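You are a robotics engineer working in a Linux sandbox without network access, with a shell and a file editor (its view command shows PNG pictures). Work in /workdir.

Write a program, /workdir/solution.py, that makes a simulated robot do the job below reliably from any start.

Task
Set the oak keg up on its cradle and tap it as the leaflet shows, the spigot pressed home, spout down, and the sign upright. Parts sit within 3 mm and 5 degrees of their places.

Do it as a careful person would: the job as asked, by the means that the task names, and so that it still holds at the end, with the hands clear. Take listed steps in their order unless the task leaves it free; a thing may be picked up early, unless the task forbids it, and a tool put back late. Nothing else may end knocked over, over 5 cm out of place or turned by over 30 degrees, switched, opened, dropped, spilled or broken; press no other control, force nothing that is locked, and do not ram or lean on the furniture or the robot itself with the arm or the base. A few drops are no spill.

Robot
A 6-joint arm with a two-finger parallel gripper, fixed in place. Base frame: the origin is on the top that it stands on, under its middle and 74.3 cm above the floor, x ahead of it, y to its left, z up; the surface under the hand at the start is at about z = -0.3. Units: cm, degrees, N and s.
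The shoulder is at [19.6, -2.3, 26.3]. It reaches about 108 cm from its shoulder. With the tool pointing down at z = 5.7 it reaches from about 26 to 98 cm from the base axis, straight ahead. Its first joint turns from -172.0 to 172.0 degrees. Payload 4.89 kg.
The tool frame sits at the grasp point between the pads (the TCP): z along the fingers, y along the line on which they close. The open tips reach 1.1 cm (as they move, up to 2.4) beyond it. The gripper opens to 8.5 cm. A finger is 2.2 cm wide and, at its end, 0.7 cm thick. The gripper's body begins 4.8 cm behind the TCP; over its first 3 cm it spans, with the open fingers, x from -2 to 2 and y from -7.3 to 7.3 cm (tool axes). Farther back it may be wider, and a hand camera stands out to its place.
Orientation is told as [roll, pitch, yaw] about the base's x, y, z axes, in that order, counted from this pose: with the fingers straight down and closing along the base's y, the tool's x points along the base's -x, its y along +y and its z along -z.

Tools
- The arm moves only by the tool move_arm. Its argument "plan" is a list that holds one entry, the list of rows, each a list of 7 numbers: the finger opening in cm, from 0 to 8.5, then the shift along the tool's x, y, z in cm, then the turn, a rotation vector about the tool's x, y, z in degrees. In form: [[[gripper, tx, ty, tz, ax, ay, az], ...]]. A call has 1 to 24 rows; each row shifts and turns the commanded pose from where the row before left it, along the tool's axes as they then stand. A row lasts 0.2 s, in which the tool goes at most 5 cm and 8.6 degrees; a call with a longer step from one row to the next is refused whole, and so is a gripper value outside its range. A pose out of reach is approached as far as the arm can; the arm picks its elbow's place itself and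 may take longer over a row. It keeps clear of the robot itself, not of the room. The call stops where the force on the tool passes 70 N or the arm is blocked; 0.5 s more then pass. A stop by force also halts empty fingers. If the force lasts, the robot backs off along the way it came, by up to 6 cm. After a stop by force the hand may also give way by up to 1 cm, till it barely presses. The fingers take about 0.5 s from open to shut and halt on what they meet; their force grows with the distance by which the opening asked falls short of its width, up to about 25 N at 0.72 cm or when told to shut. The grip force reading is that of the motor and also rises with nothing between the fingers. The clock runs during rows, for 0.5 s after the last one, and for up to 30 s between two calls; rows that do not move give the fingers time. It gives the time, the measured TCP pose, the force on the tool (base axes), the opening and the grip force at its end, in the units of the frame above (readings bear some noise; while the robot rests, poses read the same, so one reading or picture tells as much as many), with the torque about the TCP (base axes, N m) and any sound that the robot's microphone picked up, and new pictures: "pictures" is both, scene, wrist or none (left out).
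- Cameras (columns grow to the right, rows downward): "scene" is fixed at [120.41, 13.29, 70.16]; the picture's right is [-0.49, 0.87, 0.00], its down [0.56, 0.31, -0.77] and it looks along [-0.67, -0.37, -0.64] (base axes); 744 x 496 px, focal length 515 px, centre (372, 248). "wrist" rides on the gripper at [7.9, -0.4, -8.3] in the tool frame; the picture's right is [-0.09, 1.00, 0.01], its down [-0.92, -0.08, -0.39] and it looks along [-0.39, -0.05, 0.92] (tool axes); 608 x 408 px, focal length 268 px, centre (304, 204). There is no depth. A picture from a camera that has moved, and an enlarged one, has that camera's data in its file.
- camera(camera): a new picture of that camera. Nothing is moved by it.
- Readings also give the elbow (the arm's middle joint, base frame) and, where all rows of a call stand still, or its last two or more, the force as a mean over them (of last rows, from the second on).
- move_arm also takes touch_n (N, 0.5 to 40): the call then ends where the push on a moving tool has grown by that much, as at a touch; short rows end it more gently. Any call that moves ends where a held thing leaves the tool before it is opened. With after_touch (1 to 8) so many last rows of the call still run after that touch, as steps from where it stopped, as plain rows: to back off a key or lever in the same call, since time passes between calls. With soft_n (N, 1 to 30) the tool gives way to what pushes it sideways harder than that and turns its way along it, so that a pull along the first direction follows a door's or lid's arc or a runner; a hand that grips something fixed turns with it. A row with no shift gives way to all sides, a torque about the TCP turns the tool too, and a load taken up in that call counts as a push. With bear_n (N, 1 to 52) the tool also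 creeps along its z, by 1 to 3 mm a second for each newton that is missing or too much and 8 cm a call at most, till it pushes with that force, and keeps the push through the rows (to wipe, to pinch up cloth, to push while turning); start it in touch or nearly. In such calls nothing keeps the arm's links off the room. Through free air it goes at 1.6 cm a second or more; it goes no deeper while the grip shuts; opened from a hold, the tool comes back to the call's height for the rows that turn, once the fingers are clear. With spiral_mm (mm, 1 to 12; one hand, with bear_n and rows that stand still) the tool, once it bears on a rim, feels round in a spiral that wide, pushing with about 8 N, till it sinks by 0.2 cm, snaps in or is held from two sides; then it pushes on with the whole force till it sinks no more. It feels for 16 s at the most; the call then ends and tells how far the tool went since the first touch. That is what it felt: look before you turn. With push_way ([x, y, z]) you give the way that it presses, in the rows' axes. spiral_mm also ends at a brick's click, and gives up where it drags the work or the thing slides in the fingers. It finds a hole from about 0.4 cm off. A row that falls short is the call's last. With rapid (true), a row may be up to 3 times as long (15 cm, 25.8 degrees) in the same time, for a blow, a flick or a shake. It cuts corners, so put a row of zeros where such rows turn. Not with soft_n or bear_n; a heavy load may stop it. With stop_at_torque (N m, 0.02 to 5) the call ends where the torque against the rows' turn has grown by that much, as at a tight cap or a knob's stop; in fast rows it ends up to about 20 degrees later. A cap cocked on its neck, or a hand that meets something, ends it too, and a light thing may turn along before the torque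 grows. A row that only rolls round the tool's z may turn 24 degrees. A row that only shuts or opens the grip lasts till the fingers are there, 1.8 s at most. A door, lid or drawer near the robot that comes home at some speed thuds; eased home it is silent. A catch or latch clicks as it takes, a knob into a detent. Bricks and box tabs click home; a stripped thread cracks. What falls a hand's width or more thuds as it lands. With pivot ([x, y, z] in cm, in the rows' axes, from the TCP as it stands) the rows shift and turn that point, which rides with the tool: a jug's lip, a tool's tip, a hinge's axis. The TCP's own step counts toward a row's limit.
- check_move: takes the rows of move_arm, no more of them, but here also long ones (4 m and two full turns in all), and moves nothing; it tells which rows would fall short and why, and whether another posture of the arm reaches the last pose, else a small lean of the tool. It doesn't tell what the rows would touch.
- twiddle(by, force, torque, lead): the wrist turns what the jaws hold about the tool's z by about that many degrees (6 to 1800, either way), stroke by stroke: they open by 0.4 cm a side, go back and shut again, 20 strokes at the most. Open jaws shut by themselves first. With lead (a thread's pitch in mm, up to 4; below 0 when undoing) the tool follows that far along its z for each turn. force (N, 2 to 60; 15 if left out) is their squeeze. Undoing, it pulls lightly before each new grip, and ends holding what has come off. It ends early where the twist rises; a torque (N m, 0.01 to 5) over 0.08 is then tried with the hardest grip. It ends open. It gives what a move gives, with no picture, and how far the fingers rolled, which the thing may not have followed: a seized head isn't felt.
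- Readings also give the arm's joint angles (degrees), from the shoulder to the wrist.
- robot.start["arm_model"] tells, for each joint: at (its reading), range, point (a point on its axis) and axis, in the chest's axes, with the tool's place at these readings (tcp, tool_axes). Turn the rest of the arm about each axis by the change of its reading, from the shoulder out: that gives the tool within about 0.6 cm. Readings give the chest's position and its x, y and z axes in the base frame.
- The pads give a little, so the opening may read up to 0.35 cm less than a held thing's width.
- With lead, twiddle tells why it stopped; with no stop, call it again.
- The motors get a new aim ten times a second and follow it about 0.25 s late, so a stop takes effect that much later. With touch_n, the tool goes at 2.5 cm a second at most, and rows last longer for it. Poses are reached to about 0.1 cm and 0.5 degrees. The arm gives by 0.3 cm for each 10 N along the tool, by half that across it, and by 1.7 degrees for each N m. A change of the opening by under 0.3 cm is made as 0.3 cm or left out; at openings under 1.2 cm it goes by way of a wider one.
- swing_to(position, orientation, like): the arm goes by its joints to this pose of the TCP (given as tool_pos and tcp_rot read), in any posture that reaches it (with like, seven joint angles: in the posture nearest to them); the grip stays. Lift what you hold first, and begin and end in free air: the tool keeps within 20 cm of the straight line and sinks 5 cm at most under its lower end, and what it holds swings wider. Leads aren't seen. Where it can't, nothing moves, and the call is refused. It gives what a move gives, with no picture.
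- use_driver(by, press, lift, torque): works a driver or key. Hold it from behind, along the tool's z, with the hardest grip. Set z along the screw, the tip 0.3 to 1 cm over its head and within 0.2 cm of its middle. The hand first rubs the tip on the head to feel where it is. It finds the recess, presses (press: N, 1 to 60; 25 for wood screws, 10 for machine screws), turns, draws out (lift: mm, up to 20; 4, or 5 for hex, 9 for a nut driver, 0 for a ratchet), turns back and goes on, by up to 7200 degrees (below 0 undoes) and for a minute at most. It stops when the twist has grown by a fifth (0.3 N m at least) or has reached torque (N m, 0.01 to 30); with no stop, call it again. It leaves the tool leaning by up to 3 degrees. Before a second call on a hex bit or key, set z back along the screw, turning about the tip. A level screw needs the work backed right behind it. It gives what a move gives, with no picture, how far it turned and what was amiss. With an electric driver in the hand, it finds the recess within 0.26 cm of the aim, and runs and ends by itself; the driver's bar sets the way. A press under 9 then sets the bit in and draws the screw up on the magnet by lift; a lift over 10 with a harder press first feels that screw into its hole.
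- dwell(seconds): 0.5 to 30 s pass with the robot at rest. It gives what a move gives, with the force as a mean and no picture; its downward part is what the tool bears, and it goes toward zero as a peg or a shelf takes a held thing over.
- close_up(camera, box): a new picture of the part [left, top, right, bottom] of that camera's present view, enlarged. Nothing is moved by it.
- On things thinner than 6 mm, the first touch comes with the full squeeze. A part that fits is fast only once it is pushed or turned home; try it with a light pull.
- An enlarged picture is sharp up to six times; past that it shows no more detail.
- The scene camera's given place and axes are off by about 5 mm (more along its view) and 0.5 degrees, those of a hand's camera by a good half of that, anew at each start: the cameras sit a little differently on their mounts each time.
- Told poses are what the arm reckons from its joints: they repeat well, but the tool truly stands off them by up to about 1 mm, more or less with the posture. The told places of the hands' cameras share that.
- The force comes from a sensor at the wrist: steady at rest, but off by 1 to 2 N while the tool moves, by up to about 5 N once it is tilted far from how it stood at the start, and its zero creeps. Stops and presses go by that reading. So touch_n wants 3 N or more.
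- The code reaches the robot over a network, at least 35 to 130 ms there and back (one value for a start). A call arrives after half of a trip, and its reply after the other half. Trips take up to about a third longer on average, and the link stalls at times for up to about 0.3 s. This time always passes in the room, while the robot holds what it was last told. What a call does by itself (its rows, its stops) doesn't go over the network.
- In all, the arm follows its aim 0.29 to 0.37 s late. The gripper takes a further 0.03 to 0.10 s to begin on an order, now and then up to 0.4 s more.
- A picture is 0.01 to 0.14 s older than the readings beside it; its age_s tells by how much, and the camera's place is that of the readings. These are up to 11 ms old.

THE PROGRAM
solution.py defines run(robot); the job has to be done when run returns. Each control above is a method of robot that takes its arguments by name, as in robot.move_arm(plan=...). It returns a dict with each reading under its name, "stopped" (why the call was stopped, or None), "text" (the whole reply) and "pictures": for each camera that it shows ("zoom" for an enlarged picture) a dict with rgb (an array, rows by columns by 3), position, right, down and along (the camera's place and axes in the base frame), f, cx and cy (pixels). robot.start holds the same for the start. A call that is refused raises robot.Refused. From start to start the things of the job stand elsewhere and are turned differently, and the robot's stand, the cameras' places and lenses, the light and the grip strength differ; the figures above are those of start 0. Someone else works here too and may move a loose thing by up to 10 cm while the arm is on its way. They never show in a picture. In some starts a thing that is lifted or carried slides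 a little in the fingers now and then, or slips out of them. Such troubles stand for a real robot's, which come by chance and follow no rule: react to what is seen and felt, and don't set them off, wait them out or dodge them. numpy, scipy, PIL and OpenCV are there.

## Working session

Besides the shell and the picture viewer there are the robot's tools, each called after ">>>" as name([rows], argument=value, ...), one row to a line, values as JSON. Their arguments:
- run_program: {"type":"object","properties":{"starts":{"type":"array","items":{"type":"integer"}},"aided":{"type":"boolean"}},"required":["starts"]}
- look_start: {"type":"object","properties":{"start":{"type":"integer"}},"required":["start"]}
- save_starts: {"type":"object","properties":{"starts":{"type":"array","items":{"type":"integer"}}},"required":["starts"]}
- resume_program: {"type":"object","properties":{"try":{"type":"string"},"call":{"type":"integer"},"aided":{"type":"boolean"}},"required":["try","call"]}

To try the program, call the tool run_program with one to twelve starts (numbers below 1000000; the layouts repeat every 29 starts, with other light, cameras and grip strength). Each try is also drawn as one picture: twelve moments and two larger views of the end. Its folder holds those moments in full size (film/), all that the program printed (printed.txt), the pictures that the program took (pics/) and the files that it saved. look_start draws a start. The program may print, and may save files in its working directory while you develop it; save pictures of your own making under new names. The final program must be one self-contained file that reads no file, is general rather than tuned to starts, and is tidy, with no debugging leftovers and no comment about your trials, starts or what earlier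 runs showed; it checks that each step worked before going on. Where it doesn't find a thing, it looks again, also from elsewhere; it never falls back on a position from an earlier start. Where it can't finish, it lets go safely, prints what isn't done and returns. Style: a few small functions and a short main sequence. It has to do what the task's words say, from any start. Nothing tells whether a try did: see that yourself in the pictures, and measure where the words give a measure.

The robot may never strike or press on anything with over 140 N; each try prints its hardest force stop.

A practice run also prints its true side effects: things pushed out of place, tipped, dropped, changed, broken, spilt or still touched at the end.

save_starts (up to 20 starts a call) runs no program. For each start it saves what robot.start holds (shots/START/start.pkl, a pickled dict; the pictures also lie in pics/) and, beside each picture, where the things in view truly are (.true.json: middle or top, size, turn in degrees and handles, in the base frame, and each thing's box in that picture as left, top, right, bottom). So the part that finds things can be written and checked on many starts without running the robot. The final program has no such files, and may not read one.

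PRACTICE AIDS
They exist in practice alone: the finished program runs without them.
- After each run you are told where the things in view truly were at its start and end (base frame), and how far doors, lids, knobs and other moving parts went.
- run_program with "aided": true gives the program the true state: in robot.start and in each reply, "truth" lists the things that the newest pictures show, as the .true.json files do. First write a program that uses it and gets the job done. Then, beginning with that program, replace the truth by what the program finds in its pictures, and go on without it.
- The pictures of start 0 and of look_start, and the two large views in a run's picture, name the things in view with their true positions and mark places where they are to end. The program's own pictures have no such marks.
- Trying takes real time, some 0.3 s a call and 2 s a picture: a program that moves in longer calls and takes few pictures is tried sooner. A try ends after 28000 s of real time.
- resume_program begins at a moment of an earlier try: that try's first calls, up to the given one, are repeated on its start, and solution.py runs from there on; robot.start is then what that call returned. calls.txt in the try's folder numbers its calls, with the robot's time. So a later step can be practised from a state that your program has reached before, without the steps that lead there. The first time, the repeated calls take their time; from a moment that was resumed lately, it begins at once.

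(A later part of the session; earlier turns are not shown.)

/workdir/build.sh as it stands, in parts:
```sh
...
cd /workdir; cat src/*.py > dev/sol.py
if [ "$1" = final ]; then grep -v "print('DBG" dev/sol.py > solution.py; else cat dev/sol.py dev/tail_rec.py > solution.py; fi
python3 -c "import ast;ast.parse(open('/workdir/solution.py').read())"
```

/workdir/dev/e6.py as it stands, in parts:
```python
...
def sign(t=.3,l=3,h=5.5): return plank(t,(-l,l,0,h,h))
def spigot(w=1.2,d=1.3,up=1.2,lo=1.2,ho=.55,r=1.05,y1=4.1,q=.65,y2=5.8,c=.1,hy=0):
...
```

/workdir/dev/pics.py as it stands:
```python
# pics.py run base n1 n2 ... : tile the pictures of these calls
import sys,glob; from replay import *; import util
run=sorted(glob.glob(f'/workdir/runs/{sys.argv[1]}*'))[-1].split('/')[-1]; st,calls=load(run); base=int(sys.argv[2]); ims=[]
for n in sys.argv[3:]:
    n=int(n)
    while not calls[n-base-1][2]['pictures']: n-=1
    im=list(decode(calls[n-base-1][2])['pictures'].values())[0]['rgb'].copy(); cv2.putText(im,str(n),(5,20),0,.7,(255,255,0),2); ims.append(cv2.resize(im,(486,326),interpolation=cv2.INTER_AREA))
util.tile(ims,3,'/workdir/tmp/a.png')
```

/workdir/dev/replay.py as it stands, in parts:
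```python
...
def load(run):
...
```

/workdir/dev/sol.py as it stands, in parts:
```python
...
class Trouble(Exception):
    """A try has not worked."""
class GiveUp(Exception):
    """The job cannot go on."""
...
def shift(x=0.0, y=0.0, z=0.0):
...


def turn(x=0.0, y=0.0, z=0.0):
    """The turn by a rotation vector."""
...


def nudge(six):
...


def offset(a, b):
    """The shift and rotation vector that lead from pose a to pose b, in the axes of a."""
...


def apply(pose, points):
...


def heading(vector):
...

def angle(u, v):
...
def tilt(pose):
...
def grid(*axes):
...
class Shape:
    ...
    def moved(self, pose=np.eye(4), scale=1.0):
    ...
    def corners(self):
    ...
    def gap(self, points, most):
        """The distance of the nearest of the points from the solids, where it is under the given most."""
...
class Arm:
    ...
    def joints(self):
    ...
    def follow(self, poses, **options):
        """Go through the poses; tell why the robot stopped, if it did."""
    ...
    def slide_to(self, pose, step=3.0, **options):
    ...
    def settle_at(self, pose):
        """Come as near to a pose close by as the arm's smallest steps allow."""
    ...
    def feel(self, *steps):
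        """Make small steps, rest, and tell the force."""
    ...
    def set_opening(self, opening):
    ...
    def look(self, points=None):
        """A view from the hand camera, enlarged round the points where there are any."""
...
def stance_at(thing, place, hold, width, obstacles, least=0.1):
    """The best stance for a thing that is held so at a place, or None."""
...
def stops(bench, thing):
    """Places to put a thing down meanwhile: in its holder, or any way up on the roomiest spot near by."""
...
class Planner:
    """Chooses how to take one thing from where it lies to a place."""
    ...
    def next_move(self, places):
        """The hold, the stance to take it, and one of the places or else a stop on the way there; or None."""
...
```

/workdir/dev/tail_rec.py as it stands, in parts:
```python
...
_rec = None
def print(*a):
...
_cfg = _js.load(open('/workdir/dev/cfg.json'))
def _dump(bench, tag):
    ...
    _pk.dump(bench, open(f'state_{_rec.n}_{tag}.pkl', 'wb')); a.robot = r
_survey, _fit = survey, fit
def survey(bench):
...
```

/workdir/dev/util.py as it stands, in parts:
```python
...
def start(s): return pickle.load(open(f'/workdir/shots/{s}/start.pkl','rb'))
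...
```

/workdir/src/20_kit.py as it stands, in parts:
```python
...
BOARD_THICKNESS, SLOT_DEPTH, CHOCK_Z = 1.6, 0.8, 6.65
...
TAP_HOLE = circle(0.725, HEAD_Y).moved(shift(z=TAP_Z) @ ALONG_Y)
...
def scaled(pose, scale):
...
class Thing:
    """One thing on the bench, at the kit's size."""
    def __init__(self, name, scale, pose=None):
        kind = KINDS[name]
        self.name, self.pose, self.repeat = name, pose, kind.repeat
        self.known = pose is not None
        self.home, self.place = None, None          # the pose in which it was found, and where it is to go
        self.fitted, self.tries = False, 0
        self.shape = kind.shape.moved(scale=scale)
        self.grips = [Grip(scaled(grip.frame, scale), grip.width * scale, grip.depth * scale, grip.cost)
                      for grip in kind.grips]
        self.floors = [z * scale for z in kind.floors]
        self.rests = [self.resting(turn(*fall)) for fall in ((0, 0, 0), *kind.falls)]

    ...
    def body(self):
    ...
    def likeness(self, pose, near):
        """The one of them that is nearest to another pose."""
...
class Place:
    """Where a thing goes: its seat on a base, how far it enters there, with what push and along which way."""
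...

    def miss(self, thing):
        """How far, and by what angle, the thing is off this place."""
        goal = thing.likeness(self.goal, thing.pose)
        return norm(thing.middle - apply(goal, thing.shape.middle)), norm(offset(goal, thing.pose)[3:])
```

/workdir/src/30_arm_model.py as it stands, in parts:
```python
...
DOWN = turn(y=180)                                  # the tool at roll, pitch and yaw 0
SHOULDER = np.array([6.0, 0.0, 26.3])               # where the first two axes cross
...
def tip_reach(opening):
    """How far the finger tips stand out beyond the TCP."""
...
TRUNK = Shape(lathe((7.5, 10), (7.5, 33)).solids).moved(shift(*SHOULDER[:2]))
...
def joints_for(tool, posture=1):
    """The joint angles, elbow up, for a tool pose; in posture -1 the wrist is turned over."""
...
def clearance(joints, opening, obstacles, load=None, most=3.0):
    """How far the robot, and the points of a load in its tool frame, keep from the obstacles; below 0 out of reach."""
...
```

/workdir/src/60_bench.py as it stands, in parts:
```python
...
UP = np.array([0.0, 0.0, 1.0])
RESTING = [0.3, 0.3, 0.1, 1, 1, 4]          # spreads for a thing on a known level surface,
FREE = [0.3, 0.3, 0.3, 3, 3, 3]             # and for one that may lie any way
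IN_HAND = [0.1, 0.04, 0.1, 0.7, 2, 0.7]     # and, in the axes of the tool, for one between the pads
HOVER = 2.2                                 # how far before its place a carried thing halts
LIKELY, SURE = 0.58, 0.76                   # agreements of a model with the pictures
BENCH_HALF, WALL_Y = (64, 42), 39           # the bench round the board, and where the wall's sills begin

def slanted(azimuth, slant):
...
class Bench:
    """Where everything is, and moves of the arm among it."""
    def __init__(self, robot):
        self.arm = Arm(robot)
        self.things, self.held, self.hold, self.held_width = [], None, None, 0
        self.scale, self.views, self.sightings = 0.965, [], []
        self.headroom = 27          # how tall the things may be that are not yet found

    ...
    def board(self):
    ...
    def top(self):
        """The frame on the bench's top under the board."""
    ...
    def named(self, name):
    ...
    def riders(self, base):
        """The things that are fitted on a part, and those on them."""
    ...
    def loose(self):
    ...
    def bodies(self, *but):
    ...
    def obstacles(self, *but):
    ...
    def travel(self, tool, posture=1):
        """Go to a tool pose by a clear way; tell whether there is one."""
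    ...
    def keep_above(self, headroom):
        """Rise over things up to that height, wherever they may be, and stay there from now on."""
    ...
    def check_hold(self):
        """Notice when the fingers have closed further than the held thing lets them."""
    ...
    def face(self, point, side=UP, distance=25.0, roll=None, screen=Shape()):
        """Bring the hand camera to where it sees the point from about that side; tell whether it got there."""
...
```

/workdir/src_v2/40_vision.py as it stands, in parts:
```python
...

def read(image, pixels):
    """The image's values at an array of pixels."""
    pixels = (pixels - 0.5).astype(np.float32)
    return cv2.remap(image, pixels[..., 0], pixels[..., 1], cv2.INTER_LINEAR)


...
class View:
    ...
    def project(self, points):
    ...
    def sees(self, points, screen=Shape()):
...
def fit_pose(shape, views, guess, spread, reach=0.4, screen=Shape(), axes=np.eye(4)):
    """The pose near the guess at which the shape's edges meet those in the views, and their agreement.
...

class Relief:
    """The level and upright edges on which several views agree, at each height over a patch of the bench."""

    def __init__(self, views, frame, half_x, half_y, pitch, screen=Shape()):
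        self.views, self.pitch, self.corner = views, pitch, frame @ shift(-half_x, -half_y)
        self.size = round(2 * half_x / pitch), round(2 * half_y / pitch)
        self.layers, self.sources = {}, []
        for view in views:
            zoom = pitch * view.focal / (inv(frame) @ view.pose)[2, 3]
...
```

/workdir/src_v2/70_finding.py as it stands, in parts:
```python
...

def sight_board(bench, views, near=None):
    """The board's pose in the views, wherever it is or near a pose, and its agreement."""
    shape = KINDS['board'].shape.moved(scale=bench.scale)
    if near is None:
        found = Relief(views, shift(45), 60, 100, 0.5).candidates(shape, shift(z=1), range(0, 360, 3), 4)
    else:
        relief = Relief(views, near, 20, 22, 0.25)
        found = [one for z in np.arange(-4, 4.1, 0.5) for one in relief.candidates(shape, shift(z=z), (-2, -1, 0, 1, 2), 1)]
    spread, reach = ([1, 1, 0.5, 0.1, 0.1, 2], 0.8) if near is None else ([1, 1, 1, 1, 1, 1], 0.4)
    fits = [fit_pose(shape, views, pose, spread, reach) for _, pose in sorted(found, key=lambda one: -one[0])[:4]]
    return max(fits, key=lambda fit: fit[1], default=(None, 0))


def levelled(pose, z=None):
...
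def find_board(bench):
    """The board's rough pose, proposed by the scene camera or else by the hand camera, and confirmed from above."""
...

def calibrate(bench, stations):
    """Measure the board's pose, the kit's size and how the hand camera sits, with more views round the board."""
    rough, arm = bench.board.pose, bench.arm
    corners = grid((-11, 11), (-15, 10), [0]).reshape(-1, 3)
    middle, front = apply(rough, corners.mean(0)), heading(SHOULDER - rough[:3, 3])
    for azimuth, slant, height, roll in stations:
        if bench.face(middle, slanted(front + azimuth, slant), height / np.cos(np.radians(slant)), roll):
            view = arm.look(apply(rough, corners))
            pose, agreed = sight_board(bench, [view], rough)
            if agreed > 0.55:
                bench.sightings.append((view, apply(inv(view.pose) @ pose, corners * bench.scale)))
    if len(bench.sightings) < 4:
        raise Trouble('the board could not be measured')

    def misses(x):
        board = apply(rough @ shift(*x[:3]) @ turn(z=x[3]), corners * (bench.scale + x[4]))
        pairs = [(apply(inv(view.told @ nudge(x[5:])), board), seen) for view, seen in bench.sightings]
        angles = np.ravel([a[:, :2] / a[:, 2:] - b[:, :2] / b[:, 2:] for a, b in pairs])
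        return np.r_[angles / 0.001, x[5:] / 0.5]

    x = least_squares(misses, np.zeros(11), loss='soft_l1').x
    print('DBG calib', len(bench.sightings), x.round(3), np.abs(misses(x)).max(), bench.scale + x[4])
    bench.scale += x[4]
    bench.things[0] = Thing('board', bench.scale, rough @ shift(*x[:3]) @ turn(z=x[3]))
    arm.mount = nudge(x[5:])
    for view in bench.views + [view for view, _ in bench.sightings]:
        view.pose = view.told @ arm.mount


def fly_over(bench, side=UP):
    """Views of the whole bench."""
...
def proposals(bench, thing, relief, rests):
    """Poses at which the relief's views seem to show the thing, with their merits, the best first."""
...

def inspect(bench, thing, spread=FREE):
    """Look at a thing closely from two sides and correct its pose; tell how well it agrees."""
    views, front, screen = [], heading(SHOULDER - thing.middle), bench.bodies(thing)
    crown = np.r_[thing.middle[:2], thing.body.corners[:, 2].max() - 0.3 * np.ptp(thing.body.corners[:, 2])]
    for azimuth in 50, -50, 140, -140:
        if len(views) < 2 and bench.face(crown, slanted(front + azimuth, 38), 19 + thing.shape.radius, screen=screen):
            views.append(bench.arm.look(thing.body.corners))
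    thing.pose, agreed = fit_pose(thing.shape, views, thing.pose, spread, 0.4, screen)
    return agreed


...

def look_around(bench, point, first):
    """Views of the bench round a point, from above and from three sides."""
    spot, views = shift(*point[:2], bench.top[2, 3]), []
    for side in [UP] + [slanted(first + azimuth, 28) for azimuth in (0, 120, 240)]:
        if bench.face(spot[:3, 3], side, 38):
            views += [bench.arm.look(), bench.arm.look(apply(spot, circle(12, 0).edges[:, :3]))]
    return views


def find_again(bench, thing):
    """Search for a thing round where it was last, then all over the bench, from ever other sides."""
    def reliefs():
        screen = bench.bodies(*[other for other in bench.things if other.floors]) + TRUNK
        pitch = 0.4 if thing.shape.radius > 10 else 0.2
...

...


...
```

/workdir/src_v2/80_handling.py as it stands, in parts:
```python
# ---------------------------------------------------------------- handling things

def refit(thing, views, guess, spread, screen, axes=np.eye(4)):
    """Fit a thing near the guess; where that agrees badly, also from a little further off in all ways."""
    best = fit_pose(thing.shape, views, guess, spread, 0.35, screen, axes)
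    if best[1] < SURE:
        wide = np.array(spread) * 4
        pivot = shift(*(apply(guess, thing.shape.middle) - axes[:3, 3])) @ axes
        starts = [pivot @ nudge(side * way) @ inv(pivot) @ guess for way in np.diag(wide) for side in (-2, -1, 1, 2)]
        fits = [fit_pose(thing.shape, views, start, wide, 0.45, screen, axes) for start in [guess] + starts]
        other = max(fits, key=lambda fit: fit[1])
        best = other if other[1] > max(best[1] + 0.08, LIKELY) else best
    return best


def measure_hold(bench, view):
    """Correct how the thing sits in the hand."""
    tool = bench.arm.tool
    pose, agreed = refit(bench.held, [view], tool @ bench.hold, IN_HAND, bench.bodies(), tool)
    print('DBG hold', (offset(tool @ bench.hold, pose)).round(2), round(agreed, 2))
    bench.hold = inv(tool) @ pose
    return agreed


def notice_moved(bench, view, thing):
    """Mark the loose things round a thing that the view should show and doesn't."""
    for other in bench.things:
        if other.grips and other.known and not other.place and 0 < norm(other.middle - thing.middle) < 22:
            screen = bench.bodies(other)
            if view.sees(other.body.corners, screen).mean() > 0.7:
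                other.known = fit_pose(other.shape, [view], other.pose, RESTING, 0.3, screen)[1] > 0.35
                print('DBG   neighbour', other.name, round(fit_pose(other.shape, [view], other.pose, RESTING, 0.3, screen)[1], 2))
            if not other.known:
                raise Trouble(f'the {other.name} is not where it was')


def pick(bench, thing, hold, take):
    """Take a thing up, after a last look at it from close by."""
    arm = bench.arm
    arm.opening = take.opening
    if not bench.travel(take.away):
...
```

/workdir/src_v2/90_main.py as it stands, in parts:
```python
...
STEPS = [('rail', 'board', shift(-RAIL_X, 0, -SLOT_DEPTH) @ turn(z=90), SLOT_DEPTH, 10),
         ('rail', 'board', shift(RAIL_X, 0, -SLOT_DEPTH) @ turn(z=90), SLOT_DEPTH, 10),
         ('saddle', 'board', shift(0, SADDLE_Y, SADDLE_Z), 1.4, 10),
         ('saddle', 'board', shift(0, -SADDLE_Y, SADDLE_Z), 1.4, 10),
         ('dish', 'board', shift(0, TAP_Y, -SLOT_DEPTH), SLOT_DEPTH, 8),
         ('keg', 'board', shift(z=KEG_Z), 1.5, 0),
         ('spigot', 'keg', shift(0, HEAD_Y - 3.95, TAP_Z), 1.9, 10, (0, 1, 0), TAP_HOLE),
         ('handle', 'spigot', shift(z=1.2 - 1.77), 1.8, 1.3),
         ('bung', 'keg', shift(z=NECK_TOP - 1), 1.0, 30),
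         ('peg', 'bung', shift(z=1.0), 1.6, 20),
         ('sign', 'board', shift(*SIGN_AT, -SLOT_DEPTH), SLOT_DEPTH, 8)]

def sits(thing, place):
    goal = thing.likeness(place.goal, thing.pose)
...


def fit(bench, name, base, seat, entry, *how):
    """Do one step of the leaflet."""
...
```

```bash
cd /workdir && cat > dev/ed.py <<'E'
def sub(f,a,b,n=1):
    f='/workdir/src/'+f if not f.startswith(('/','dev')) else f
    s=open(f).read(); assert a in s,(f,a); open(f,'w').write(s.replace(a,b) if n==0 else s.replace(a,b,n))
def between(f,a,b,new):
    f='/workdir/src/'+f; s=open(f).read(); i=s.index(a); j=s.index(b,i+1) if b else len(s); open(f,'w').write(s[:i]+new+s[j:])
E
PYTHONPATH=dev python3 - <<'E'
from ed import *
between('20_kit.py','    def miss(self',None,'''    def miss(self, thing):
        """How far the thing's middle and its farthest corner are off this place, and by what angle."""
        goal = thing.likeness(self.goal, thing.pose)
        far = norm(apply(thing.pose - goal, np.r_[[thing.shape.middle], thing.shape.corners]), axis=1)
        return far[0], far.max(), norm(offset(goal, thing.pose)[3:])


''')
sub('20_kit.py',"        self.fitted, self.tries = False, 0\n","        self.fitted, self.tries = False, 0\n        self.views, self.lettering = [], None\n")
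sub('40_vision.py','class Relief:','''def refit(shape, views, guess, spread, screen, axes=np.eye(4)):
    """Fit a shape near the guess; where that agrees badly, also from a little further off in all ways."""
    best = fit_pose(shape, views, guess, spread, 0.35, screen, axes)
    if best[1] < SURE:
        wide = np.array(spread) * 4
        pivot = shift(*(apply(guess, shape.middle) - axes[:3, 3])) @ axes
        starts = [pivot @ nudge(side * way) @ inv(pivot) @ guess for way in np.diag(wide) for side in (-2, -1, 1, 2)]
        fits = [fit_pose(shape, views, start, wide, 0.45, screen, axes) for start in [guess] + starts]
        other = max(fits, key=lambda fit: fit[1])
        best = other if other[1] > max(best[1] + 0.08, LIKELY) else best
    return best


class Relief:''')
sub('40_vision.py','def read(image','''DOUBTFUL, LIKELY, SURE = 0.45, 0.58, 0.76      # agreements of a model with the pictures


def read(image''')
sub('60_bench.py',"LIKELY, SURE = 0.58, 0.76                   # agreements of a model with the pictures\n","")
between('70_finding.py','def inspect','def look_around','''def inspect(bench, things, spread=FREE):
    """Look at things closely, from two sides of the first, and correct their poses; tell how well that one agrees."""
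    first, seen = things[0], []
    front, heights = heading(SHOULDER - first.middle), first.body.corners[:, 2]
    crown = np.r_[first.middle[:2], heights.max() - 0.3 * np.ptp(heights)]
    for azimuth in 50, -50, 140, -140:
        side = slanted(front + azimuth, 38)
        if len(seen) < 2 and bench.face(crown, side, 19 + first.shape.radius, screen=bench.bodies(first)):
            seen.append([bench.arm.look(thing.body.corners) for thing in things])
    for number, thing in reversed(list(enumerate(things))):
        thing.views = [views[number] for views in seen]
        pose, agreed = refit(thing.shape, thing.views, thing.pose, spread, bench.bodies(thing))
        print('DBG   seen', thing.name, offset(thing.pose, pose).round(2), round(agreed, 2))
        thing.known = agreed > LIKELY
        thing.pose = pose if thing.known else thing.pose
    return agreed


def find_tap_hole(bench, keg):
    """Turn the keg's pose end for end if the tap hole is in its other head."""
    hole = TAP_HOLE.moved(scale=bench.scale)

    def shows(pose):
        if pose[2, 1] > 0.7 or not bench.face(apply(pose, hole.middle), UP - pose[:3, 1], 26):
            return 0.3
        view = bench.arm.look(apply(pose, hole.corners))
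        return refit(hole, [view], pose, [0.1, 0.1, 0.1, 0, 0, 0], bench.bodies(keg))[1]

    agreed = shows(keg.pose)
    print('DBG tap hole', agreed, shows(keg.pose @ turn(z=180)))
    if agreed < DOUBTFUL and shows(keg.pose @ turn(z=180)) > agreed + 0.1:
        keg.pose = keg.pose @ turn(z=180)


def find_top_edge(sign):
    """Note the lettering of the standing sign; later, turn its pose over if the lettering is upside down."""
    middle = shift(*sign.shape.middle)
    view = min(sign.views, key=lambda view: abs(abs(angle(view.pose[:3, 3] - sign.middle, sign.pose[:3, 1]) - 90) - 90))
    side = np.sign((view.pose[:3, 3] - sign.middle) @ sign.pose[:3, 1])
    points = grid(side * np.linspace(-2.4, 2.4, 48), [0.3 * side], np.linspace(-1.5, 1.5, 30))[:, 0]
    letters = cv2.blur(read(view.tones, view.project(apply(sign.pose @ middle, points))).sum(2), (3, 3))
    if sign.lettering is None:
        sign.lettering = letters - letters[::-1, ::-1]
    if (letters * sign.lettering).sum() < 0:
        sign.pose = sign.pose @ middle @ turn(y=180) @ inv(middle)


def find(bench, thing, relief, rests):
    """Go through the proposals for a thing till a close look confirms one."""
    last, seen = thing.pose, []
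    found = proposals(bench, thing, relief, rests)
    for merit, thing.pose in found[:4]:
        if merit > max(0.04, 0.4 * found[0][0]) and all(agreed < SURE for agreed, *_ in seen):
            seen.append((inspect(bench, [thing], RESTING), thing.pose, thing.views))
            print('DBG found', thing.name, np.round([m for m, _ in found[:4]], 2), round(seen[-1][0], 2), thing.middle.round(2), round(tilt(thing.pose), 1))
    agreed, pose, thing.views = max(seen, key=lambda one: one[0], default=(0, None, []))
    thing.known = agreed > LIKELY
    thing.pose = pose if thing.known else last
    if thing.known and thing.name == 'keg':
        find_tap_hole(bench, thing)
    if thing.known and thing.name == 'sign':
        find_top_edge(thing)
    if thing.home is None:
        thing.home = thing.pose
    return thing.known


''')
between('70_finding.py','def find_again',None,'''def relief_of(bench, views, pitch, patch=None):
    """The relief of the whole bench or of a patch of it."""
    screen = bench.bodies(*[thing for thing in bench.things if thing.floors]) + TRUNK
    if patch is None:
        return Relief(views, bench.top, *BENCH_HALF, pitch, screen)
    return Relief(views, shift(*patch[:2], bench.top[2, 3]), 24, 24, pitch, screen)


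def new_reliefs(bench, pitch, near=None):
    """Reliefs from new views, round a point and all over the bench, from ever other sides."""
    front = heading(-bench.top[:3, 1])
    for azimuth in 0, 70, -70:
        if near is not None:
            yield relief_of(bench, look_around(bench, near, front + azimuth), pitch, near)
        yield relief_of(bench, fly_over(bench, slanted(front + azimuth, 25)), pitch)


def find_again(bench, thing, rests):
    """Search for a thing where it was last, round there, and all over the bench."""
    headroom, near = bench.headroom, None if thing.pose is None else thing.middle
    try:
        bench.keep_above(max(headroom, np.ptp(thing.shape.corners[:, 2]) + 1.5))
        if near is None or inspect(bench, [thing]) < LIKELY + 0.07:
            thing.known = False
            reliefs = new_reliefs(bench, 0.4 if thing.name == 'keg' else 0.2, near)
            if not any(find(bench, thing, relief, rests) for relief in reliefs):
                raise GiveUp(f'the {thing.name} was not found')
    finally:
        bench.headroom = headroom


def find_leaflet(bench, relief):
    """The leaflet, which is the tallest thing on the bench and has a size of its own."""
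    for relief in itertools.chain([relief], new_reliefs(bench, 0.4)):
        found = [(merit, size, pose) for size in (0.94, 0.965, 0.99)
                 for merit, pose in proposals(bench, Thing('leaflet', size), relief, [np.eye(4)])]
        merit, size, pose = max(found, key=lambda one: one[0], default=(0, 0, None))
        print('DBG leaflet', np.round(sorted(-one[0] for one in found)[:8], 3), size, Thing('leaflet', size, pose).middle.round(1))
        if merit > 0.02:
            return Thing('leaflet', size, pose)
    raise GiveUp('the leaflet was not found')


def survey(bench):
    """Find everything on the bench: first the board, then what is tall, then the rest."""
    bench.things = [Thing('board', bench.scale, find_board(bench))]
    sightings = calibrate(bench, HIGH_STATIONS)
    views = fly_over(bench)
    relief = relief_of(bench, views, 0.4)
    bench.things.append(find_leaflet(bench, relief))
    bench.headroom, keg, on_chock = 16, Thing('keg', bench.scale), [shift(z=CHOCK_Z * bench.scale)]
    bench.things.append(keg)
    if not find(bench, keg, relief, on_chock):
        find_again(bench, keg, on_chock)
    bench.things.append(Thing('chock', bench.scale, levelled(keg.pose, bench.top[2, 3])))
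    bench.headroom = 8
    views += [view for view, _ in calibrate(bench, LOW_STATIONS, sightings)]
    for view in views:
        view.pose = view.told @ bench.arm.mount
    for names in ('rack', 'stand', 'rail', 'rail', 'saddle', 'saddle', 'spigot'), ('dish', 'bung', 'peg', 'sign', 'handle'):
        relief = relief_of(bench, views, 0.2)
        for name in names:
            bench.things.append(Thing(name, bench.scale))
            find(bench, bench.things[-1], relief, bench.things[-1].rests[:1])
    for thing in bench.things:
        if not thing.known:
            find_again(bench, thing, thing.rests)
    inspect(bench, [keg])
    bench.headroom = 0


''')
sub('70_finding.py',"def calibrate(bench, stations):","def calibrate(bench, stations, earlier=()):")
sub('70_finding.py','''hand camera sits, with more views round the board."""
    rough, arm = bench.board.pose, bench.arm''','''hand camera sits; return the sightings of the board."""
    rough, arm, sightings = bench.board.pose, bench.arm, list(earlier)''')
sub('70_finding.py',"bench.sightings","sightings",0)
sub('70_finding.py','''    for view in bench.views + [view for view, _ in sightings]:
        view.pose = view.told @ arm.mount
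''','''    return sightings
''')
sub('70_finding.py',"def sight_board",'''# From where the board is measured: azimuth from the robot's side, slant, height, and roll of the wrist.
HIGH_STATIONS = [(0, 0, 42, 0), (0, 0, 42, 120), (100, 35, 42, 90), (0, 40, 42, 0), (-100, 35, 42, -90), (180, 20, 42, -120)]
LOW_STATIONS = [(0, 15, 22, -100), (0, 0, 22, 60)]


def sight_board''')
sub('60_bench.py',"        self.scale, self.views, self.sightings = 0.965, [], []\n","        self.scale = 0.965          # the kit's size against its models\n")

open('src/80_handling.py','w').write('''# ---------------------------------------------------------------- handling things

def notice_moved(bench, view, thing):
    """Mark the loose things round a thing that the view should show and doesn't."""
    for other in bench.loose():
        screen = bench.bodies(other)
        if 0 < norm(other.middle - thing.middle) < 22 and view.sees(other.body.corners, screen).mean() > 0.7:
            other.known = fit_pose(other.shape, [view], other.pose, RESTING, 0.3, screen)[1] > 0.3 / thing.tries ** 0.5
            print('DBG   neighbour', other.name, round(fit_pose(other.shape, [view], other.pose, RESTING, 0.3, screen)[1], 2))
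            if not other.known:
                raise Trouble(f'the {other.name} is not where it was')


def grasp(bench, thing, hold, take):
    """Shut the fingers on a thing, after a last look at it from close by."""
    arm, planned = bench.arm, thing.pose
    arm.opening = take.opening
    if not bench.travel(take.away, take.posture):
        raise Trouble(f'there is no way to the {thing.name}')
    notice_moved(bench, arm.look(), thing)
    pose, agreed = refit(thing.shape, [arm.look(thing.body.corners)], planned, UNMOVED, bench.bodies(thing))
    print('DBG before', thing.name, offset(planned, pose).round(2), round(agreed, 2), 'lean', round(180 - tilt(take.tool)), 'cost', round(hold.cost), round(take.cost))
    if agreed < DOUBTFUL or norm(apply(pose - planned, thing.shape.corners), axis=1).max() > 0.5:
        thing.pose, thing.known = pose, False
        raise Trouble(f'the {thing.name} is not where it was')
    tool = pose @ inv(planned) @ take.tool
    touched = arm.slide_to(tool, 0.5, touch_n=5)
    if not touched or norm((tool - arm.tool)[:3, 3]) < 0.25:
        arm.set_opening(0)
    print('DBG grip', arm.width, round(hold.grip.width, 2), arm.force, touched)
    if abs(arm.width - hold.grip.width) > 0.35:
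        arm.set_opening(take.opening)
        arm.slide_to(take.away, 1.5)
        thing.known = False
        raise Trouble(f'the fingers did not get the {thing.name}')
    held = inv(arm.tool) @ tool @ hold.pose
    bench.held, bench.hold, bench.held_width = thing, shift(y=-(held @ hold.grip.frame)[1, 3]) @ held, arm.width


def measure_hold(bench, view):
    """Correct how the thing sits in the hand."""
    tool = bench.arm.tool
    pose, agreed = refit(bench.held.shape, [view], tool @ bench.hold, IN_HAND, bench.bodies(), tool)
    print('DBG hold', (offset(tool @ bench.hold, pose)).round(2), round(agreed, 2))
    if agreed < DOUBTFUL:
        raise Trouble(f'the {bench.held.name} does not sit in the hand as it should')
    bench.hold = inv(tool) @ pose


def lift(bench):
    arm = bench.arm
    arm.slide_to(shift(z=1 + HOVER) @ arm.aim, 0.7)
    bench.check_hold()
    measure_hold(bench, arm.look(apply(arm.tool @ bench.hold, bench.held.shape.corners)))


def carry(bench, place):
    """Bring the held thing close to a place; return the stance there, or None where there is no way."""
    there = stance_at(bench.held, place, bench.hold, bench.arm.width, bench.obstacles(), -0.1)
    return there if there and bench.travel(there.hover, there.posture) else None


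def line_up(bench, place, gap):
    """See the held thing and its place in one picture, and bring it to the gap before the place; return the goal."""
    arm, thing, base = bench.arm, bench.held, place.base
    view = arm.look(np.r_[apply(arm.tool @ bench.hold, thing.shape.corners), apply(place.goal, thing.shape.corners)])
    measure_hold(bench, view)
    screen = bench.bodies(base) + thing.shape.moved(arm.tool @ bench.hold)
    mark = place.mark.moved(scale=bench.scale) if place.mark else base.shape
    pose, agreed = fit_pose(mark, [view], base.pose, [0.06, 0.06, 0.05, 0.1, 0.1, 0.2], 0.2, screen)
    print('DBG base', offset(base.pose, pose).round(2), round(agreed, 2))
    goal = thing.likeness(pose @ place.seat, arm.tool @ bench.hold)
    if clearance(joints_for(goal @ inv(bench.hold), np.sign(arm.joints[4])), arm.width, bench.obstacles()) < -0.25:
        raise Trouble(f'the {thing.name} has slid too far in the fingers')
    tool = shift(*-(place.entry + gap) * place.way) @ goal @ inv(bench.hold)
    if not arm.slide_to(tool, 0.5, touch_n=4) and gap < 0.5:
        arm.settle_at(tool)
    bench.check_hold()
    print('DBG over', offset(goal, arm.tool @ bench.hold).round(2), arm.force)
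    return goal


def missing(bench, place, goal):
    """How far the held thing has yet to go in."""
    return (goal - bench.arm.tool @ bench.hold)[:3, 3] @ place.way


def lower_in(bench, place, goal):
    """Lower the thing till it touches, and feel round for the opening if that is early; tell whether it is in."""
    arm = bench.arm
    for _ in range(2):
        if missing(bench, place, goal) > 0.12 and -arm.force @ place.way < 3:
            arm.slide_to(shift(*(missing(bench, place, goal) + 0.5) * place.way) @ arm.aim, 0.15, touch_n=4)
            print('DBG down', offset(goal, arm.tool @ bench.hold).round(2), arm.force)
    if missing(bench, place, goal) > 0.3 and place.push:
        arm.follow([arm.aim] * 2, bear_n=place.push, spiral_mm=3, push_way=(place.way @ arm.aim[:3, :3]).tolist())
        print('DBG spiral', offset(goal, arm.tool @ bench.hold).round(2), arm.force)
    return missing(bench, place, goal) < 0.35


def feel_in(bench, place, goal):
    """Enter in small steps, dodging the rim, till the thing snaps in or bears on its seat; tell whether it is in."""
    arm, way = bench.arm, place.way
    rim = place.entry - 0.15 if place.push > TIGHT else 0.35
    zero, dodge, jams, arm.heard = arm.feel(), [], 0, ''
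    for _ in range(35):
        force = arm.feel(*dodge, 0.2 * way) - zero
        bench.check_hold()
        against, left = -force @ way, missing(bench, place, goal)
        aside = force + against * way
        jammed = against > 1.3 and left > rim
        jams += jammed
        print('DBG step', offset(goal, arm.tool @ bench.hold).round(2)[:3], (force @ goal[:3, :3]).round(1), 'JAM' * int(jammed))
        if 'snap' in arm.heard or against > place.push and not jammed or left < (-1.0 if place.mark else -0.4):
            return 'snap' in arm.heard or not place.mark
        if jams > 5:
            break
        dodge = [-0.2 * way, 0.07 * aside / norm(aside)] if jammed else [0.02 * aside / max(1, norm(aside) / 3) * (against > 1.3)]
    return False


def draw_keg_home(bench, place):
    """The push on the spigot slides the keg along its cradle: draw it back by the spigot."""
    for _ in range(2):
        back = missing(bench, place, place.base.place.goal @ place.seat) - 0.05
        if back < -0.06:
            print('DBG pull', back)
            bench.arm.feel(back * place.way)


def insert(bench, place):
    """Set the held thing into its place, aiming anew where it does not go in."""
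    arm, enter = bench.arm, lower_in if place.base is bench.board else feel_in
    for _ in range(3 if place.base is bench.board else 1):
        line_up(bench, place, 0.7)
        clear = arm.aim
        entered = enter(bench, place, line_up(bench, place, 0.3))
        bench.check_hold()
        if entered:
            return
        arm.slide_to(shift(*-1.5 * place.way) @ clear, 0.5)
    place.base.known = place.base is bench.board
    raise Trouble(f'the {bench.held.name} did not go in')


def release(bench, there):
    """Ease the push, let go and draw back."""
    arm, thing = bench.arm, bench.held
    if norm(arm.force) > 7:
        arm.follow([arm.tool] * 2)
    for one in bench.riders(thing) + [thing]:
        one.pose = arm.tool @ bench.hold @ inv(thing.pose) @ one.pose
    bench.held = None
    arm.set_opening(there.opening)
    arm.slide_to(arm.aim @ inv(there.tool) @ there.away, 1.5)


def put(bench, places):
    """Carry the held thing to the first of the places that can be reached, set it in, and see how it sits."""
    thing, keg = bench.held, bench.named('keg')[0]
    for place in places:
        there = carry(bench, place)
        if there:
            insert(bench, place)
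            if place.mark:
                draw_keg_home(bench, place)
            release(bench, there)
            inspect(bench, [thing] + (bench.riders(thing) if place.base is bench.board else [keg] + bench.riders(keg)))
            print('DBG inspected', thing.name, offset(thing.likeness(place.goal, thing.pose), thing.pose).round(2))
            return
    raise Trouble(f'there is no way to put the {thing.name} there')


def press_home(bench, thing):
    """Press a tight part that has stuck short of its seat with the shut fingers."""
    arm = bench.arm
    on_top = shift(z=thing.shape.corners[:, 2].max() + tip_reach(0)) @ DOWN
    there = stance_at(thing, Place(thing, np.eye(4)), inv(on_top), 0, bench.obstacles(thing))
    arm.opening = 0
    if not there or not bench.travel(there.hover, there.posture):
        raise Trouble(f'there is no way to press the {thing.name}')
    arm.slide_to(there.tool, 0.3, touch_n=4)
    arm.follow([arm.aim] * 12, bear_n=48)
    arm.slide_to(there.away, 1.0)
    inspect(bench, [thing, thing.place.base])


def move(bench, thing, places):
    """Take a thing to one of the places or one stop nearer to them; tell whether there is a grip for that."""
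    plan = Planner(bench, thing).next_move(places)
    if plan:
        hold, take, place = plan
        hold.cost += 15         # a further try will differ
        grasp(bench, thing, hold, take)
        lift(bench)
        put(bench, [place])
    return bool(plan)


''')
between('90_main.py','def sits',None,'''def assign_places(bench):
    """The parts in the leaflet's order, each with its place."""
    parts = []
    for name, base, seat, entry, *how in STEPS:
        parts.append(next(thing for thing in bench.named(name) if thing not in parts))
        parts[-1].place = Place(bench.named(base)[0], scaled(seat, bench.scale), entry * bench.scale, *how)
    return parts


def sits(part, strictly=False):
    if not part.known:
        return False
    middle, corner, turned = part.place.miss(part)
    return corner < 0.28 and turned < 4 if strictly else middle < 0.3 and turned < 5


def recover(bench):
    """Put down what is still in the hand, and find what is lost."""
    if bench.held:
        put(bench, stops(bench, bench.held))
    for thing in bench.things:
        if not thing.known:
            find_again(bench, thing, thing.rests)


def advance(bench, part):
    """Bring a part nearer to being fitted, or move a thing that is in its way."""
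    place = part.place
    if place.push > TIGHT and place.miss(part)[0] < place.entry - 0.15:
        return press_home(bench, part)
    others = [thing for thing in bench.loose() if thing is not part]
    on_board = [thing for thing in others if bench.board.body.gap(thing.body.corners * [1, 1, 0] + [0, 0, bench.board.middle[2]], 1) < 0]
    near = sorted(others, key=lambda thing: min(norm(thing.middle - part.middle), norm(thing.middle - place.goal[:3, 3])))
    if not any(move(bench, thing, [place] if thing is part else stops(bench, thing)) for thing in on_board + [part] + near[:2]):
        raise GiveUp(f'no grip takes the {part.name} to its place')


def assemble(bench, parts):
    """Work at the first part that does not sit in its place, till all do."""
    for _ in range(50):
        try:
            recover(bench)
            for part in parts:
                part.fitted = sits(part, part.tries < 3 and (not part.fitted or part.name == 'keg'))
            part = next((part for part in parts if not part.fitted), None)
            if part is None:
                return
            part.tries += 1
            if part.tries > 12:
                raise GiveUp(f'the {part.name} could not be fitted')
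            advance(bench, part)
        except Trouble as trouble:
            print(trouble)


def run(robot):
    bench = Bench(robot)
    survey(bench)
    parts = assign_places(bench)
    assemble(bench, parts)
    inspect(bench, bench.named('keg') + [part for part in parts if part.name != 'keg'])
    for part in parts: print('DBG final', part.name, np.round(part.place.miss(part), 2), part.known)
''')
sub('80_handling.py',"0.3 / thing.tries ** 0.5","0.3 / max(thing.tries, 1) ** 0.5")
sub('90_main.py',"1.9, 10, (0, 1, 0)","1.9, 15, (0, 1, 0)")
sub('90_main.py',"1.0), 1.6, 20)","1.0), 1.6, 25)")
sub('60_bench.py',"IN_HAND =","UNMOVED = [0.2, 0.2, 0.03, 0.3, 0.3, 2]     # for one that has been measured,\nIN_HAND =")
sub('60_bench.py',"HOVER = 2.2 ","TIGHT = 20                                  # the push beyond which a fit counts as tight\nHOVER = 2.2 ")
s=open('dev/tail_rec.py').read()
a=s.index('_survey, _fit =')
s=s[:a]+'''_survey, _advance = survey, advance
def survey(bench):
    if _rec.start['time_s'] > 0:
        import sys; sys.modules.setdefault(Bench.__module__, type(sys)('m')).__dict__.update({k: globals()[k] for k in ('Bench', 'Arm', 'Thing', 'Shape', 'View', 'Grip', 'Place')})
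        bench.__dict__.update(_pk.load(open(_cfg['state'], 'rb')).__dict__); bench.arm.robot = _rec; bench.arm.heard = ''
        _rec.n = int(_cfg['state'].split('_')[-2])
        for t in bench.things:
            if t.name != 'leaflet': t.__dict__.update({k: v for k, v in Thing(t.name, bench.scale).__dict__.items() if k not in t.__dict__ or k in ('shape', 'grips', 'rests')})
    else:
        _survey(bench)
class _Done(BaseException): pass
def advance(bench, part):
    for t in bench.things: t.views = []
    _dump(bench, part.name)
    if part.name == _cfg.get('stop') or _rec.n > _cfg.get('most', 900): raise _Done()
    print('DBG ====', part.name, np.round(part.place.miss(part), 2))
    _advance(bench, part)
if _cfg.get('patch'): exec(open(_cfg['patch']).read())
'''
open('dev/tail_rec.py','w').write(s)
E
echo '{}' > dev/cfg.json; ./build.sh; du -sh runs; df -h /workdir | tail -1
```

```text
1.1G	runs
/dev/vda        252G  2.6G   79G   4% /
```

>>> run_program(starts=[0,8], aided=true)

```text
start 0: the program ran to its end; ended at 1321 s after 923 calls; force stops 0; side effects: none; picture: runs/019_start0/film.png
truly, at the start (base frame, cm): cradle rail middle [23.4, -49.8, 1.6], turned 59.0 degrees; cradle saddle middle [18.6, -18.8, 2.3], turned -62.0 degrees; cradle rail middle [34.0, -26.3, 1.6], turned -143.0 degrees; cradle saddle middle [7.3, -24.0, 2.3], turned -20.0 degrees; small oak keg middle [79.3, -26.1, 7.2], turned -178.0 degrees; spigot handle middle [57.8, -40.7, 1.6], turned -175.0 degrees; wooden bung middle [47.2, -20.4, 2.4], turned 95.0 degrees; vent peg middle [78.7, -8.1, 1.3], turned -97.0 degrees; copper drip dish middle [92.8, -23.4, 0.8], turned 66.0 degrees; chalk sign middle [16.3, -39.0, 2.7], turned -178.0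 degrees; wooden spigot middle [38.1, -42.1, 2.6], turned -178.0 degrees
truly, at the end (base frame, cm): cradle rail middle [58.5, -28.0, 2.3], turned 92.0 degrees; cradle saddle middle [54.5, -32.4, 4.1], turned 2.0 degrees; cradle rail middle [50.2, -28.4, 2.3], turned -88.0 degrees; cradle saddle middle [54.1, -24.0, 4.1], turned -178.0 degrees; small oak keg middle [54.3, -28.2, 10.9], turned -178.0 degrees; spigot handle middle [53.9, -17.8, 8.8], turned 2.0 degrees; vent peg middle [78.7, -8.1, 1.3], turned -97.0 degrees; copper drip dish middle [53.9, -17.7, 1.6], turned -22.0 degrees; chalk sign middle [16.3, -47.7, 2.3], turned -178.0 degrees; wooden spigot middle [53.9, -19.9, 6.7], turned -178.0 degrees; keg leaflet middle [59.3, -57.6, 12.0], turned -179.0 degrees
the bung is not where it was
the dish has slipped out
the sign did not go in
the sign did not go in
the sign did not go in
the sign did not go in
the sign did not go in
the sign did not go in
the sign did not go in
the sign did not go in
the sign did not go in
the sign did not go in
the sign did not go in
real 996 s, robot 836 s, cpu 161

start 8: the program ran to its end; ended at 1157 s after 665 calls; force stops 0; side effects: none; picture: runs/019_start8/film.png
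truly, at the start (base frame, cm): cradle rail middle [65.5, -40.8, 1.8], turned -115.0 degrees; cradle saddle middle [39.8, -29.4, 2.5], turned -71.0 degrees; cradle rail middle [19.5, -32.5, 1.8], turned 18.0 degrees; cradle saddle middle [29.4, -48.5, 2.5], turned 135.0 degrees; small oak keg middle [31.4, 16.8, 7.7], turned -84.0 degrees; spigot handle middle [53.9, -33.2, 1.8], turned -35.0 degrees; vent peg middle [46.8, -51.8, 1.5], turned -96.0 degrees; copper drip dish middle [45.1, 7.0, 1.0], turned 93.0 degrees; chalk sign middle [48.1, -45.3, 2.9], turned -84.0 degrees; wooden spigot middle [50.1, -23.1, 2.9], turned -84.0 degrees; keg leaflet middle [63.3, -4.5, 12.7], turned -78.0 degrees
truly, at the end (base frame, cm): cradle rail middle [34.7, -3.6, 2.6], turned -174.0 degrees; cradle saddle middle [30.8, -8.4, 4.5], turned 96.0 degrees; cradle rail middle [35.7, -12.4, 2.6], turned 6.0 degrees; cradle saddle middle [39.6, -7.5, 4.5], turned -84.0 degrees; small oak keg middle [35.2, -8.0, 11.7], turned -84.0 degrees; spigot handle middle [53.9, -33.2, 1.8], turned -35.0 degrees; copper drip dish middle [24.1, -9.2, 1.8], turned 30.0 degrees; chalk sign middle [30.4, -47.6, 2.5], turned -84.0 degrees; wooden spigot middle [26.3, -8.9, 7.2], turned -84.0 degrees
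there is no way to put the spigot there
Traceback (most recent call last):
  File "solution.py", line 1661, in run
    try: _run(_rec)
         ~~~~^^^^^^
  File "solution.py", line 1629, in run
    assemble(bench, parts)
    ~~~~~~~~^^^^^^^^^^^^^^
  File "solution.py", line 1619, in assemble
    raise GiveUp(f'the {part.name} could not be fitted')
<run_path>.GiveUp: the handle could not be fitted

real 837 s, robot 678 s, cpu 160
```

```bash
cd /workdir && ./L 019_start0 | grep -E "calib|leaflet|tap hole|====|inspected|SOUND|STOP|pull|the |JAM|found.*(sign|dish|handle)" | head -52; ./L 019_start0 | sed -n '/==== peg/,$p' | grep -v neigh | head -52
```

```text
[24] calib 6 [0.499 -0.179 0.184 0.062 -0.036 0.382 0.121 -0.097 0.012 0.036 -0.021] 1.0989117510462054 0.9285443597714594
[64] leaflet [-0.225 -0.157 -0.138 -0.113 -0.024 -0.024 -0.023 -0.02] 0.94 [59.1 -57.8 12.2]
[77] tap hole 0.7058823529411765 0.2232335557852038
[84] calib 8 [-0.006 0.006 0.002 -0.113 -0. 0.378 0.087 -0.09 -0.02 0.012 0.096] 1.5249399750636854 0.9283862355055287
[134] found dish [0.62 0.01 0.01 0.01] 0.9 [92.82 -23.44 0.83] 0.2
[154] found sign [0.32 0.12 0.08 0.04] 0.91 [16.25 -39.03 2.6] 0.5
[160] found handle [0.3 0.17 0.16 0.16] 0.93 [57.83 -40.71 1.64] 0.2
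[166] ==== rail [41.41 44.92 33.19]
[170] the bung is not where it was
[269] ==== rail [41.41 44.92 33.19]
[294] inspected rail [0. 0.04 -0.06 -0.29 0.05 0.12]
[294] ==== rail [16.4 23.67 55.79]
[317] inspected rail [-0. -0.03 -0.02 -0.04 -0.05 -0.16]
[317] ==== saddle [38.46 40.73 64.73]
[336] STOP stopped in row 2: it sank and bears again, or is held from two sides; the commanded pose is now the measured one
[344] inspected saddle [-0.02 0.1 -0.02 -0.18 0.09 -0.03]
[344] ==== saddle [47. 47.69 22.88]
[370] inspected saddle [-0.04 0.02 -0.06 -0.28 0.02 -0.03]
[370] ==== dish [39.34 39.34 0.23]
[377] STOP stopped in row 5: the held thing left the tool; the commanded pose is now the measured one
[377] the dish has slipped out
[386] ==== dish [39.32 39.33 0.64]
[413] inspected dish [-0. -0.01 0.02 0.37 -0.03 0.]
[413] ==== keg [25.3 25.35 1.77]
[437] inspected keg [0.08 -0.03 -0.01 0.11 -0.15 -0.08]
[437] ==== spigot [27.68 27.77 3.32]
[464] SOUND heard: snap
[464] pull -0.35233994245536066
[465] pull -0.07091737673891867
[476] inspected spigot [0. -0.05 0.01 0.39 -0.44 0.06]
[476] ==== handle [24.31 24.41 3.19]
[515] inspected handle [0. -0.01 0.04 0.99 -0.21 0.08]
[515] ==== bung [29.49 32.29 178.77]
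[547] the sign did not go in
[570] the sign did not go in
[593] the sign did not go in
[616] the sign did not go in
[639] the sign did not go in
[662] the sign did not go in
[685] the sign did not go in
[708] the sign did not go in
[731] the sign did not go in
[754] the sign did not go in
[777] the sign did not go in
[802] inspected sign [-0.04 0.06 -0.01 0.69 -0.13 -0.44]
[802] ==== bung [29.49 32.29 178.77]
[825] inspected sign [-0.04 -0.08 -0.04 0.15 0.15 0.34]
[825] ==== bung [29.49 32.29 178.77]
[850] inspected sign [-0.05 -0.01 0. 0.36 0.01 -0.1]
[850] ==== bung [29.49 32.29 178.77]
[875] inspected sign [0.02 0.07 0.01 -0.13 -0.06 -0.32]
[875] ==== bung [29.49 32.29 178.77]
```

```bash
cd /workdir && ./L 019_start8 | grep -E "calib|leaflet|tap hole|====|inspected|SOUND|STOP|pull|the |JAM" | head -32;  ./L 019_start8 | grep -B6 SOUND
```

```text
[24] calib 6 [-0.143 0.027 0.252 0.152 0.02 0.372 -0.132 0.48 0.178 -0.195 -0.241] 0.959747049481297 0.9849020818006967
[65] leaflet [-0.361 -0.198 -0.156 -0.144 -0.115 -0.107 -0.081 -0.061] 0.99 [63.2 -4.5 12.6]
[77] tap hole 0.7058823529411765 0.0
[84] calib 8 [-0.029 0.017 -0.002 0.143 0.004 0.421 -0.071 0.32 0.176 -0.21 -0.393] 3.7199555877844848 0.9888569826962802
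[165] ==== rail [48.4 56.71 58.96]
[184] STOP stopped in row 2: it sank and bears again, or is held from two sides; the commanded pose is now the measured one
[192] inspected rail [-0.06 -0. 0.04 -0.13 0.04 0.06]
[192] ==== rail [25.82 27.04 11.44]
[215] inspected rail [-0.07 0.05 0.09 0.05 0.07 -0.09]
[215] ==== saddle [42.29 45.59 39.41]
[239] inspected saddle [-0.04 -0.05 -0.16 -0.35 0.21 -0.06]
[239] ==== saddle [22.91 23.4 13.17]
[263] inspected saddle [0.02 -0.09 -0.19 -0.17 0.16 0.17]
[263] ==== dish [26.54 26.55 0.09]
[286] inspected dish [-0.04 -0.01 0.03 -0.04 0.15 0.]
[286] ==== keg [25.39 25.44 1.37]
[311] inspected keg [-0. 0.02 -0.09 0.29 -0.13 -0.38]
[311] ==== spigot [27.98 28.07 3.43]
[320] there is no way to put the spigot there
[329] STOP stopped in row 2: it sank and bears again, or is held from two sides; the commanded pose is now the measured one
[337] inspected spigot [-0.09 0.04 0.07 -1.88 -0.1 0.24]
[337] ==== spigot [27.93 28.08 5.32]
[357] step [-0. -1.54 0.02] [-0. -2.6 0.4] JAM
[366] SOUND heard: snap
[366] pull -0.20638028098701455
[379] inspected spigot [0.04 0.05 0.01 0.61 0.45 0.21]
[379] ==== handle [46.18 46.31 11.02]
[402] inspected sign [-0.03 0.1 0.05 -0.01 -0.09 0.26]
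[402] ==== handle [46.18 46.31 11.02]
[428] inspected peg [-0.21 -0.09 0.12 -0.11 -0.59 -0.]
[428] ==== handle [46.18 46.31 11.02]
[453] inspected sign [0.04 -0.07 0.04 0.31 -0.14 -0.75]
[360] step [0.05 -1.15 0.07] [0.2 -0. -0.4] 
[361] step [0. -0.93 0.08] [0.1 -0.1 0.4] 
[362] step [-0.06 -0.78 0.06] [0.1 -0.2 0.1] 
[363] step [0. -0.58 0.05] [0.2 0.1 0.] 
[364] step [-0.02 -0.34 0.07] [0.1 -0. -0.1] 
[365] step [0.07 -0.17 0.05] [-0.1 -1.5 -0.5] 
[366] SOUND heard: snap
```

```bash
cd /workdir && ./L 019_start0 | awk -F'[][]' '($2>=140 && $2<=269 && /bung/) || ($2>=476 && $2<=547)' | grep -v -E "neigh|step"; cd dev; python3 pics.py 019_start0 0 169 170 179 182 269 266
```

```text
[141] seen bung [-0. -0.02 -0. 0.33 -0.06 4.13] 0.9
[141] found bung [0.32 0.18 0.02 0.02] 0.9 [47.14 -20.35 2.41] 0.2
[170] before bung [0.34 -0.05 0. 0. 0. -0.] 0.08 lean 0 cost 15 0
[170] the bung is not where it was
[177] seen bung [-0.16 -0.12 0.12 0.63 -0.1 -0.01] 0.01
[199] seen bung [-0.05 0.03 0.22 -1. -0.09 -1.66] 0.28
[199] found bung [0.09 0.04 0.01 0.01] 0.28 [33.25 -40.24 2.02] 179.8
[247] seen bung [-0.01 -0.18 0.3 -0.52 0.2 0.1] 0.26
[247] found bung [0.05 0.03 0.03 0.03] 0.26 [27.65 -40.63 1.93] 179.6
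[269] seen bung [-0.03 0.01 0.9 1.48 -0.29 5.27] 0.62
[269] found bung [0.05 0.03 0.03 0.02] 0.62 [33.27 -40.3 1.08] 178.5
[476] seen keg [-0.03 0.08 -0. 0.16 0.03 0.17] 0.85
[476] seen spigot [0.02 0.02 -0.02 0.57 0.05 0.16] 0.92
[476] inspected spigot [0. -0.05 0.01 0.39 -0.44 0.06]
[476] ==== handle [24.31 24.41 3.19]
[481] before handle [0. 0.04 0. 0.14 0.23 -0.3] 0.88 lean 10 cost 24 0
[483] grip 3.17 3.16 [-0.91 -0.81 0.54] None
[485] hold [-0.03 0.13 -0.01 1.34 0.35 -0.14] 0.85
[489] hold [0.02 -0.01 -0.25 0.43 -0.09 0.31] 0.81
[489] base [-0.02 0.01 0.03 -0.01 0.02 -0.09] 0.91
[490] over [0.02 0. 2.4 0.21 0.14 -0.01] [-1.4 0.2 0.7]
[491] hold [-0.01 0.01 -0.04 -0.47 -0.04 0.01] 0.8
[491] base [-0.01 0.01 0.03 -0.01 0.02 -0.06] 0.9
[492] over [-0.02 0.01 2.03 -0.26 0.11 0.07] [-1.1 0.1 0.4]
[515] seen spigot [0. 0.01 0.06 -1.3 0.31 -0.13] 0.85
[515] seen keg [-0. 0. -0.05 -0.52 -0.16 0.04] 0.86
[515] seen handle [0.05 -0.07 -0. -0.14 -0.13 -0.07] 0.89
[515] inspected handle [0. -0.01 0.04 0.99 -0.21 0.08]
[515] ==== bung [29.49 32.29 178.77]
[520] before sign [-0.05 -0.1 0. -0.43 0.06 0.47] 0.85 lean 0 cost 15 0
[522] grip 0.55 0.56 [-0.75 0.48 0.13] None
[524] hold [0.07 0.02 -0.02 0.03 -0.42 0.03] 0.83
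[527] hold [-0.63 -0.06 -0.23 -0.91 19.63 -0.49] 0.86
[527] base [0. 0. 0. 0. 0. 0.] 0.0
[528] over [-0.11 0.01 0.87 -0.06 3.52 0.05] [-0.8 0.7 -0.3]
[529] hold [0.04 0.01 -0.02 -0.19 -0.89 0.53] 0.77
[529] base [0. 0. 0. 0. 0. 0.] 0.0
[530] over [-0.03 0.02 0.86 -0.42 2.24 0.33] [-1. 0.1 -0.4]
[531] down [-0.02 0.04 0.88 -0.23 1.84 0.29] [-1.6 -0.2 0.2]
[532] down [-0.02 0.04 0.88 -0.23 1.84 0.29] [-1.8 0.1 -0.1]
[534] hold [0. -0.01 -0.01 -0. -0.57 0.05] 0.83
[534] base [0. 0. 0. 0. 0. 0.] 0.0
[535] over [0.15 0.03 0.92 0.05 -0.83 -0.17] [-0.6 -0.1 0.8]
[536] hold [-0.03 0.01 0.01 -0.05 0.09 0.11] 0.8
[536] base [0. 0. 0. 0. 0. 0.] 0.0
[537] over [0.12 0.05 0.93 0.01 -0.74 -0.05] [-1.4 0.2 0.9]
[538] down [0.12 0.05 0.93 0.01 -0.74 -0.05] [-0.9 0. 1.]
[539] down [0.11 0.05 0.93 0.01 -0.74 -0.05] [-1.3 0.1 0.8]
[541] hold [0.02 -0. -0.02 0.13 0.2 -0.12] 0.82
[541] base [0. 0. 0. 0. 0. 0.] 0.0
[542] over [0.12 0.06 0.93 0.33 -0.94 -0.11] [-1.4 0.3 0.5]
[543] hold [-0.06 -0.03 0.04 -0.11 0.63 0.09] 0.85
[543] base [0. 0. 0. 0. 0. 0.] 0.0
[544] over [0.07 0.03 0.96 0.12 -0.42 -0.15] [-1.3 -0.5 0.2]
[545] down [0.06 0.03 0.96 0.12 -0.42 -0.05] [-1.4 -0.4 0.]
[546] down [0.06 0.02 0.97 0.3 -0.82 -0.09] [-1.3 -0.3 1.]
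[547] the sign did not go in
```

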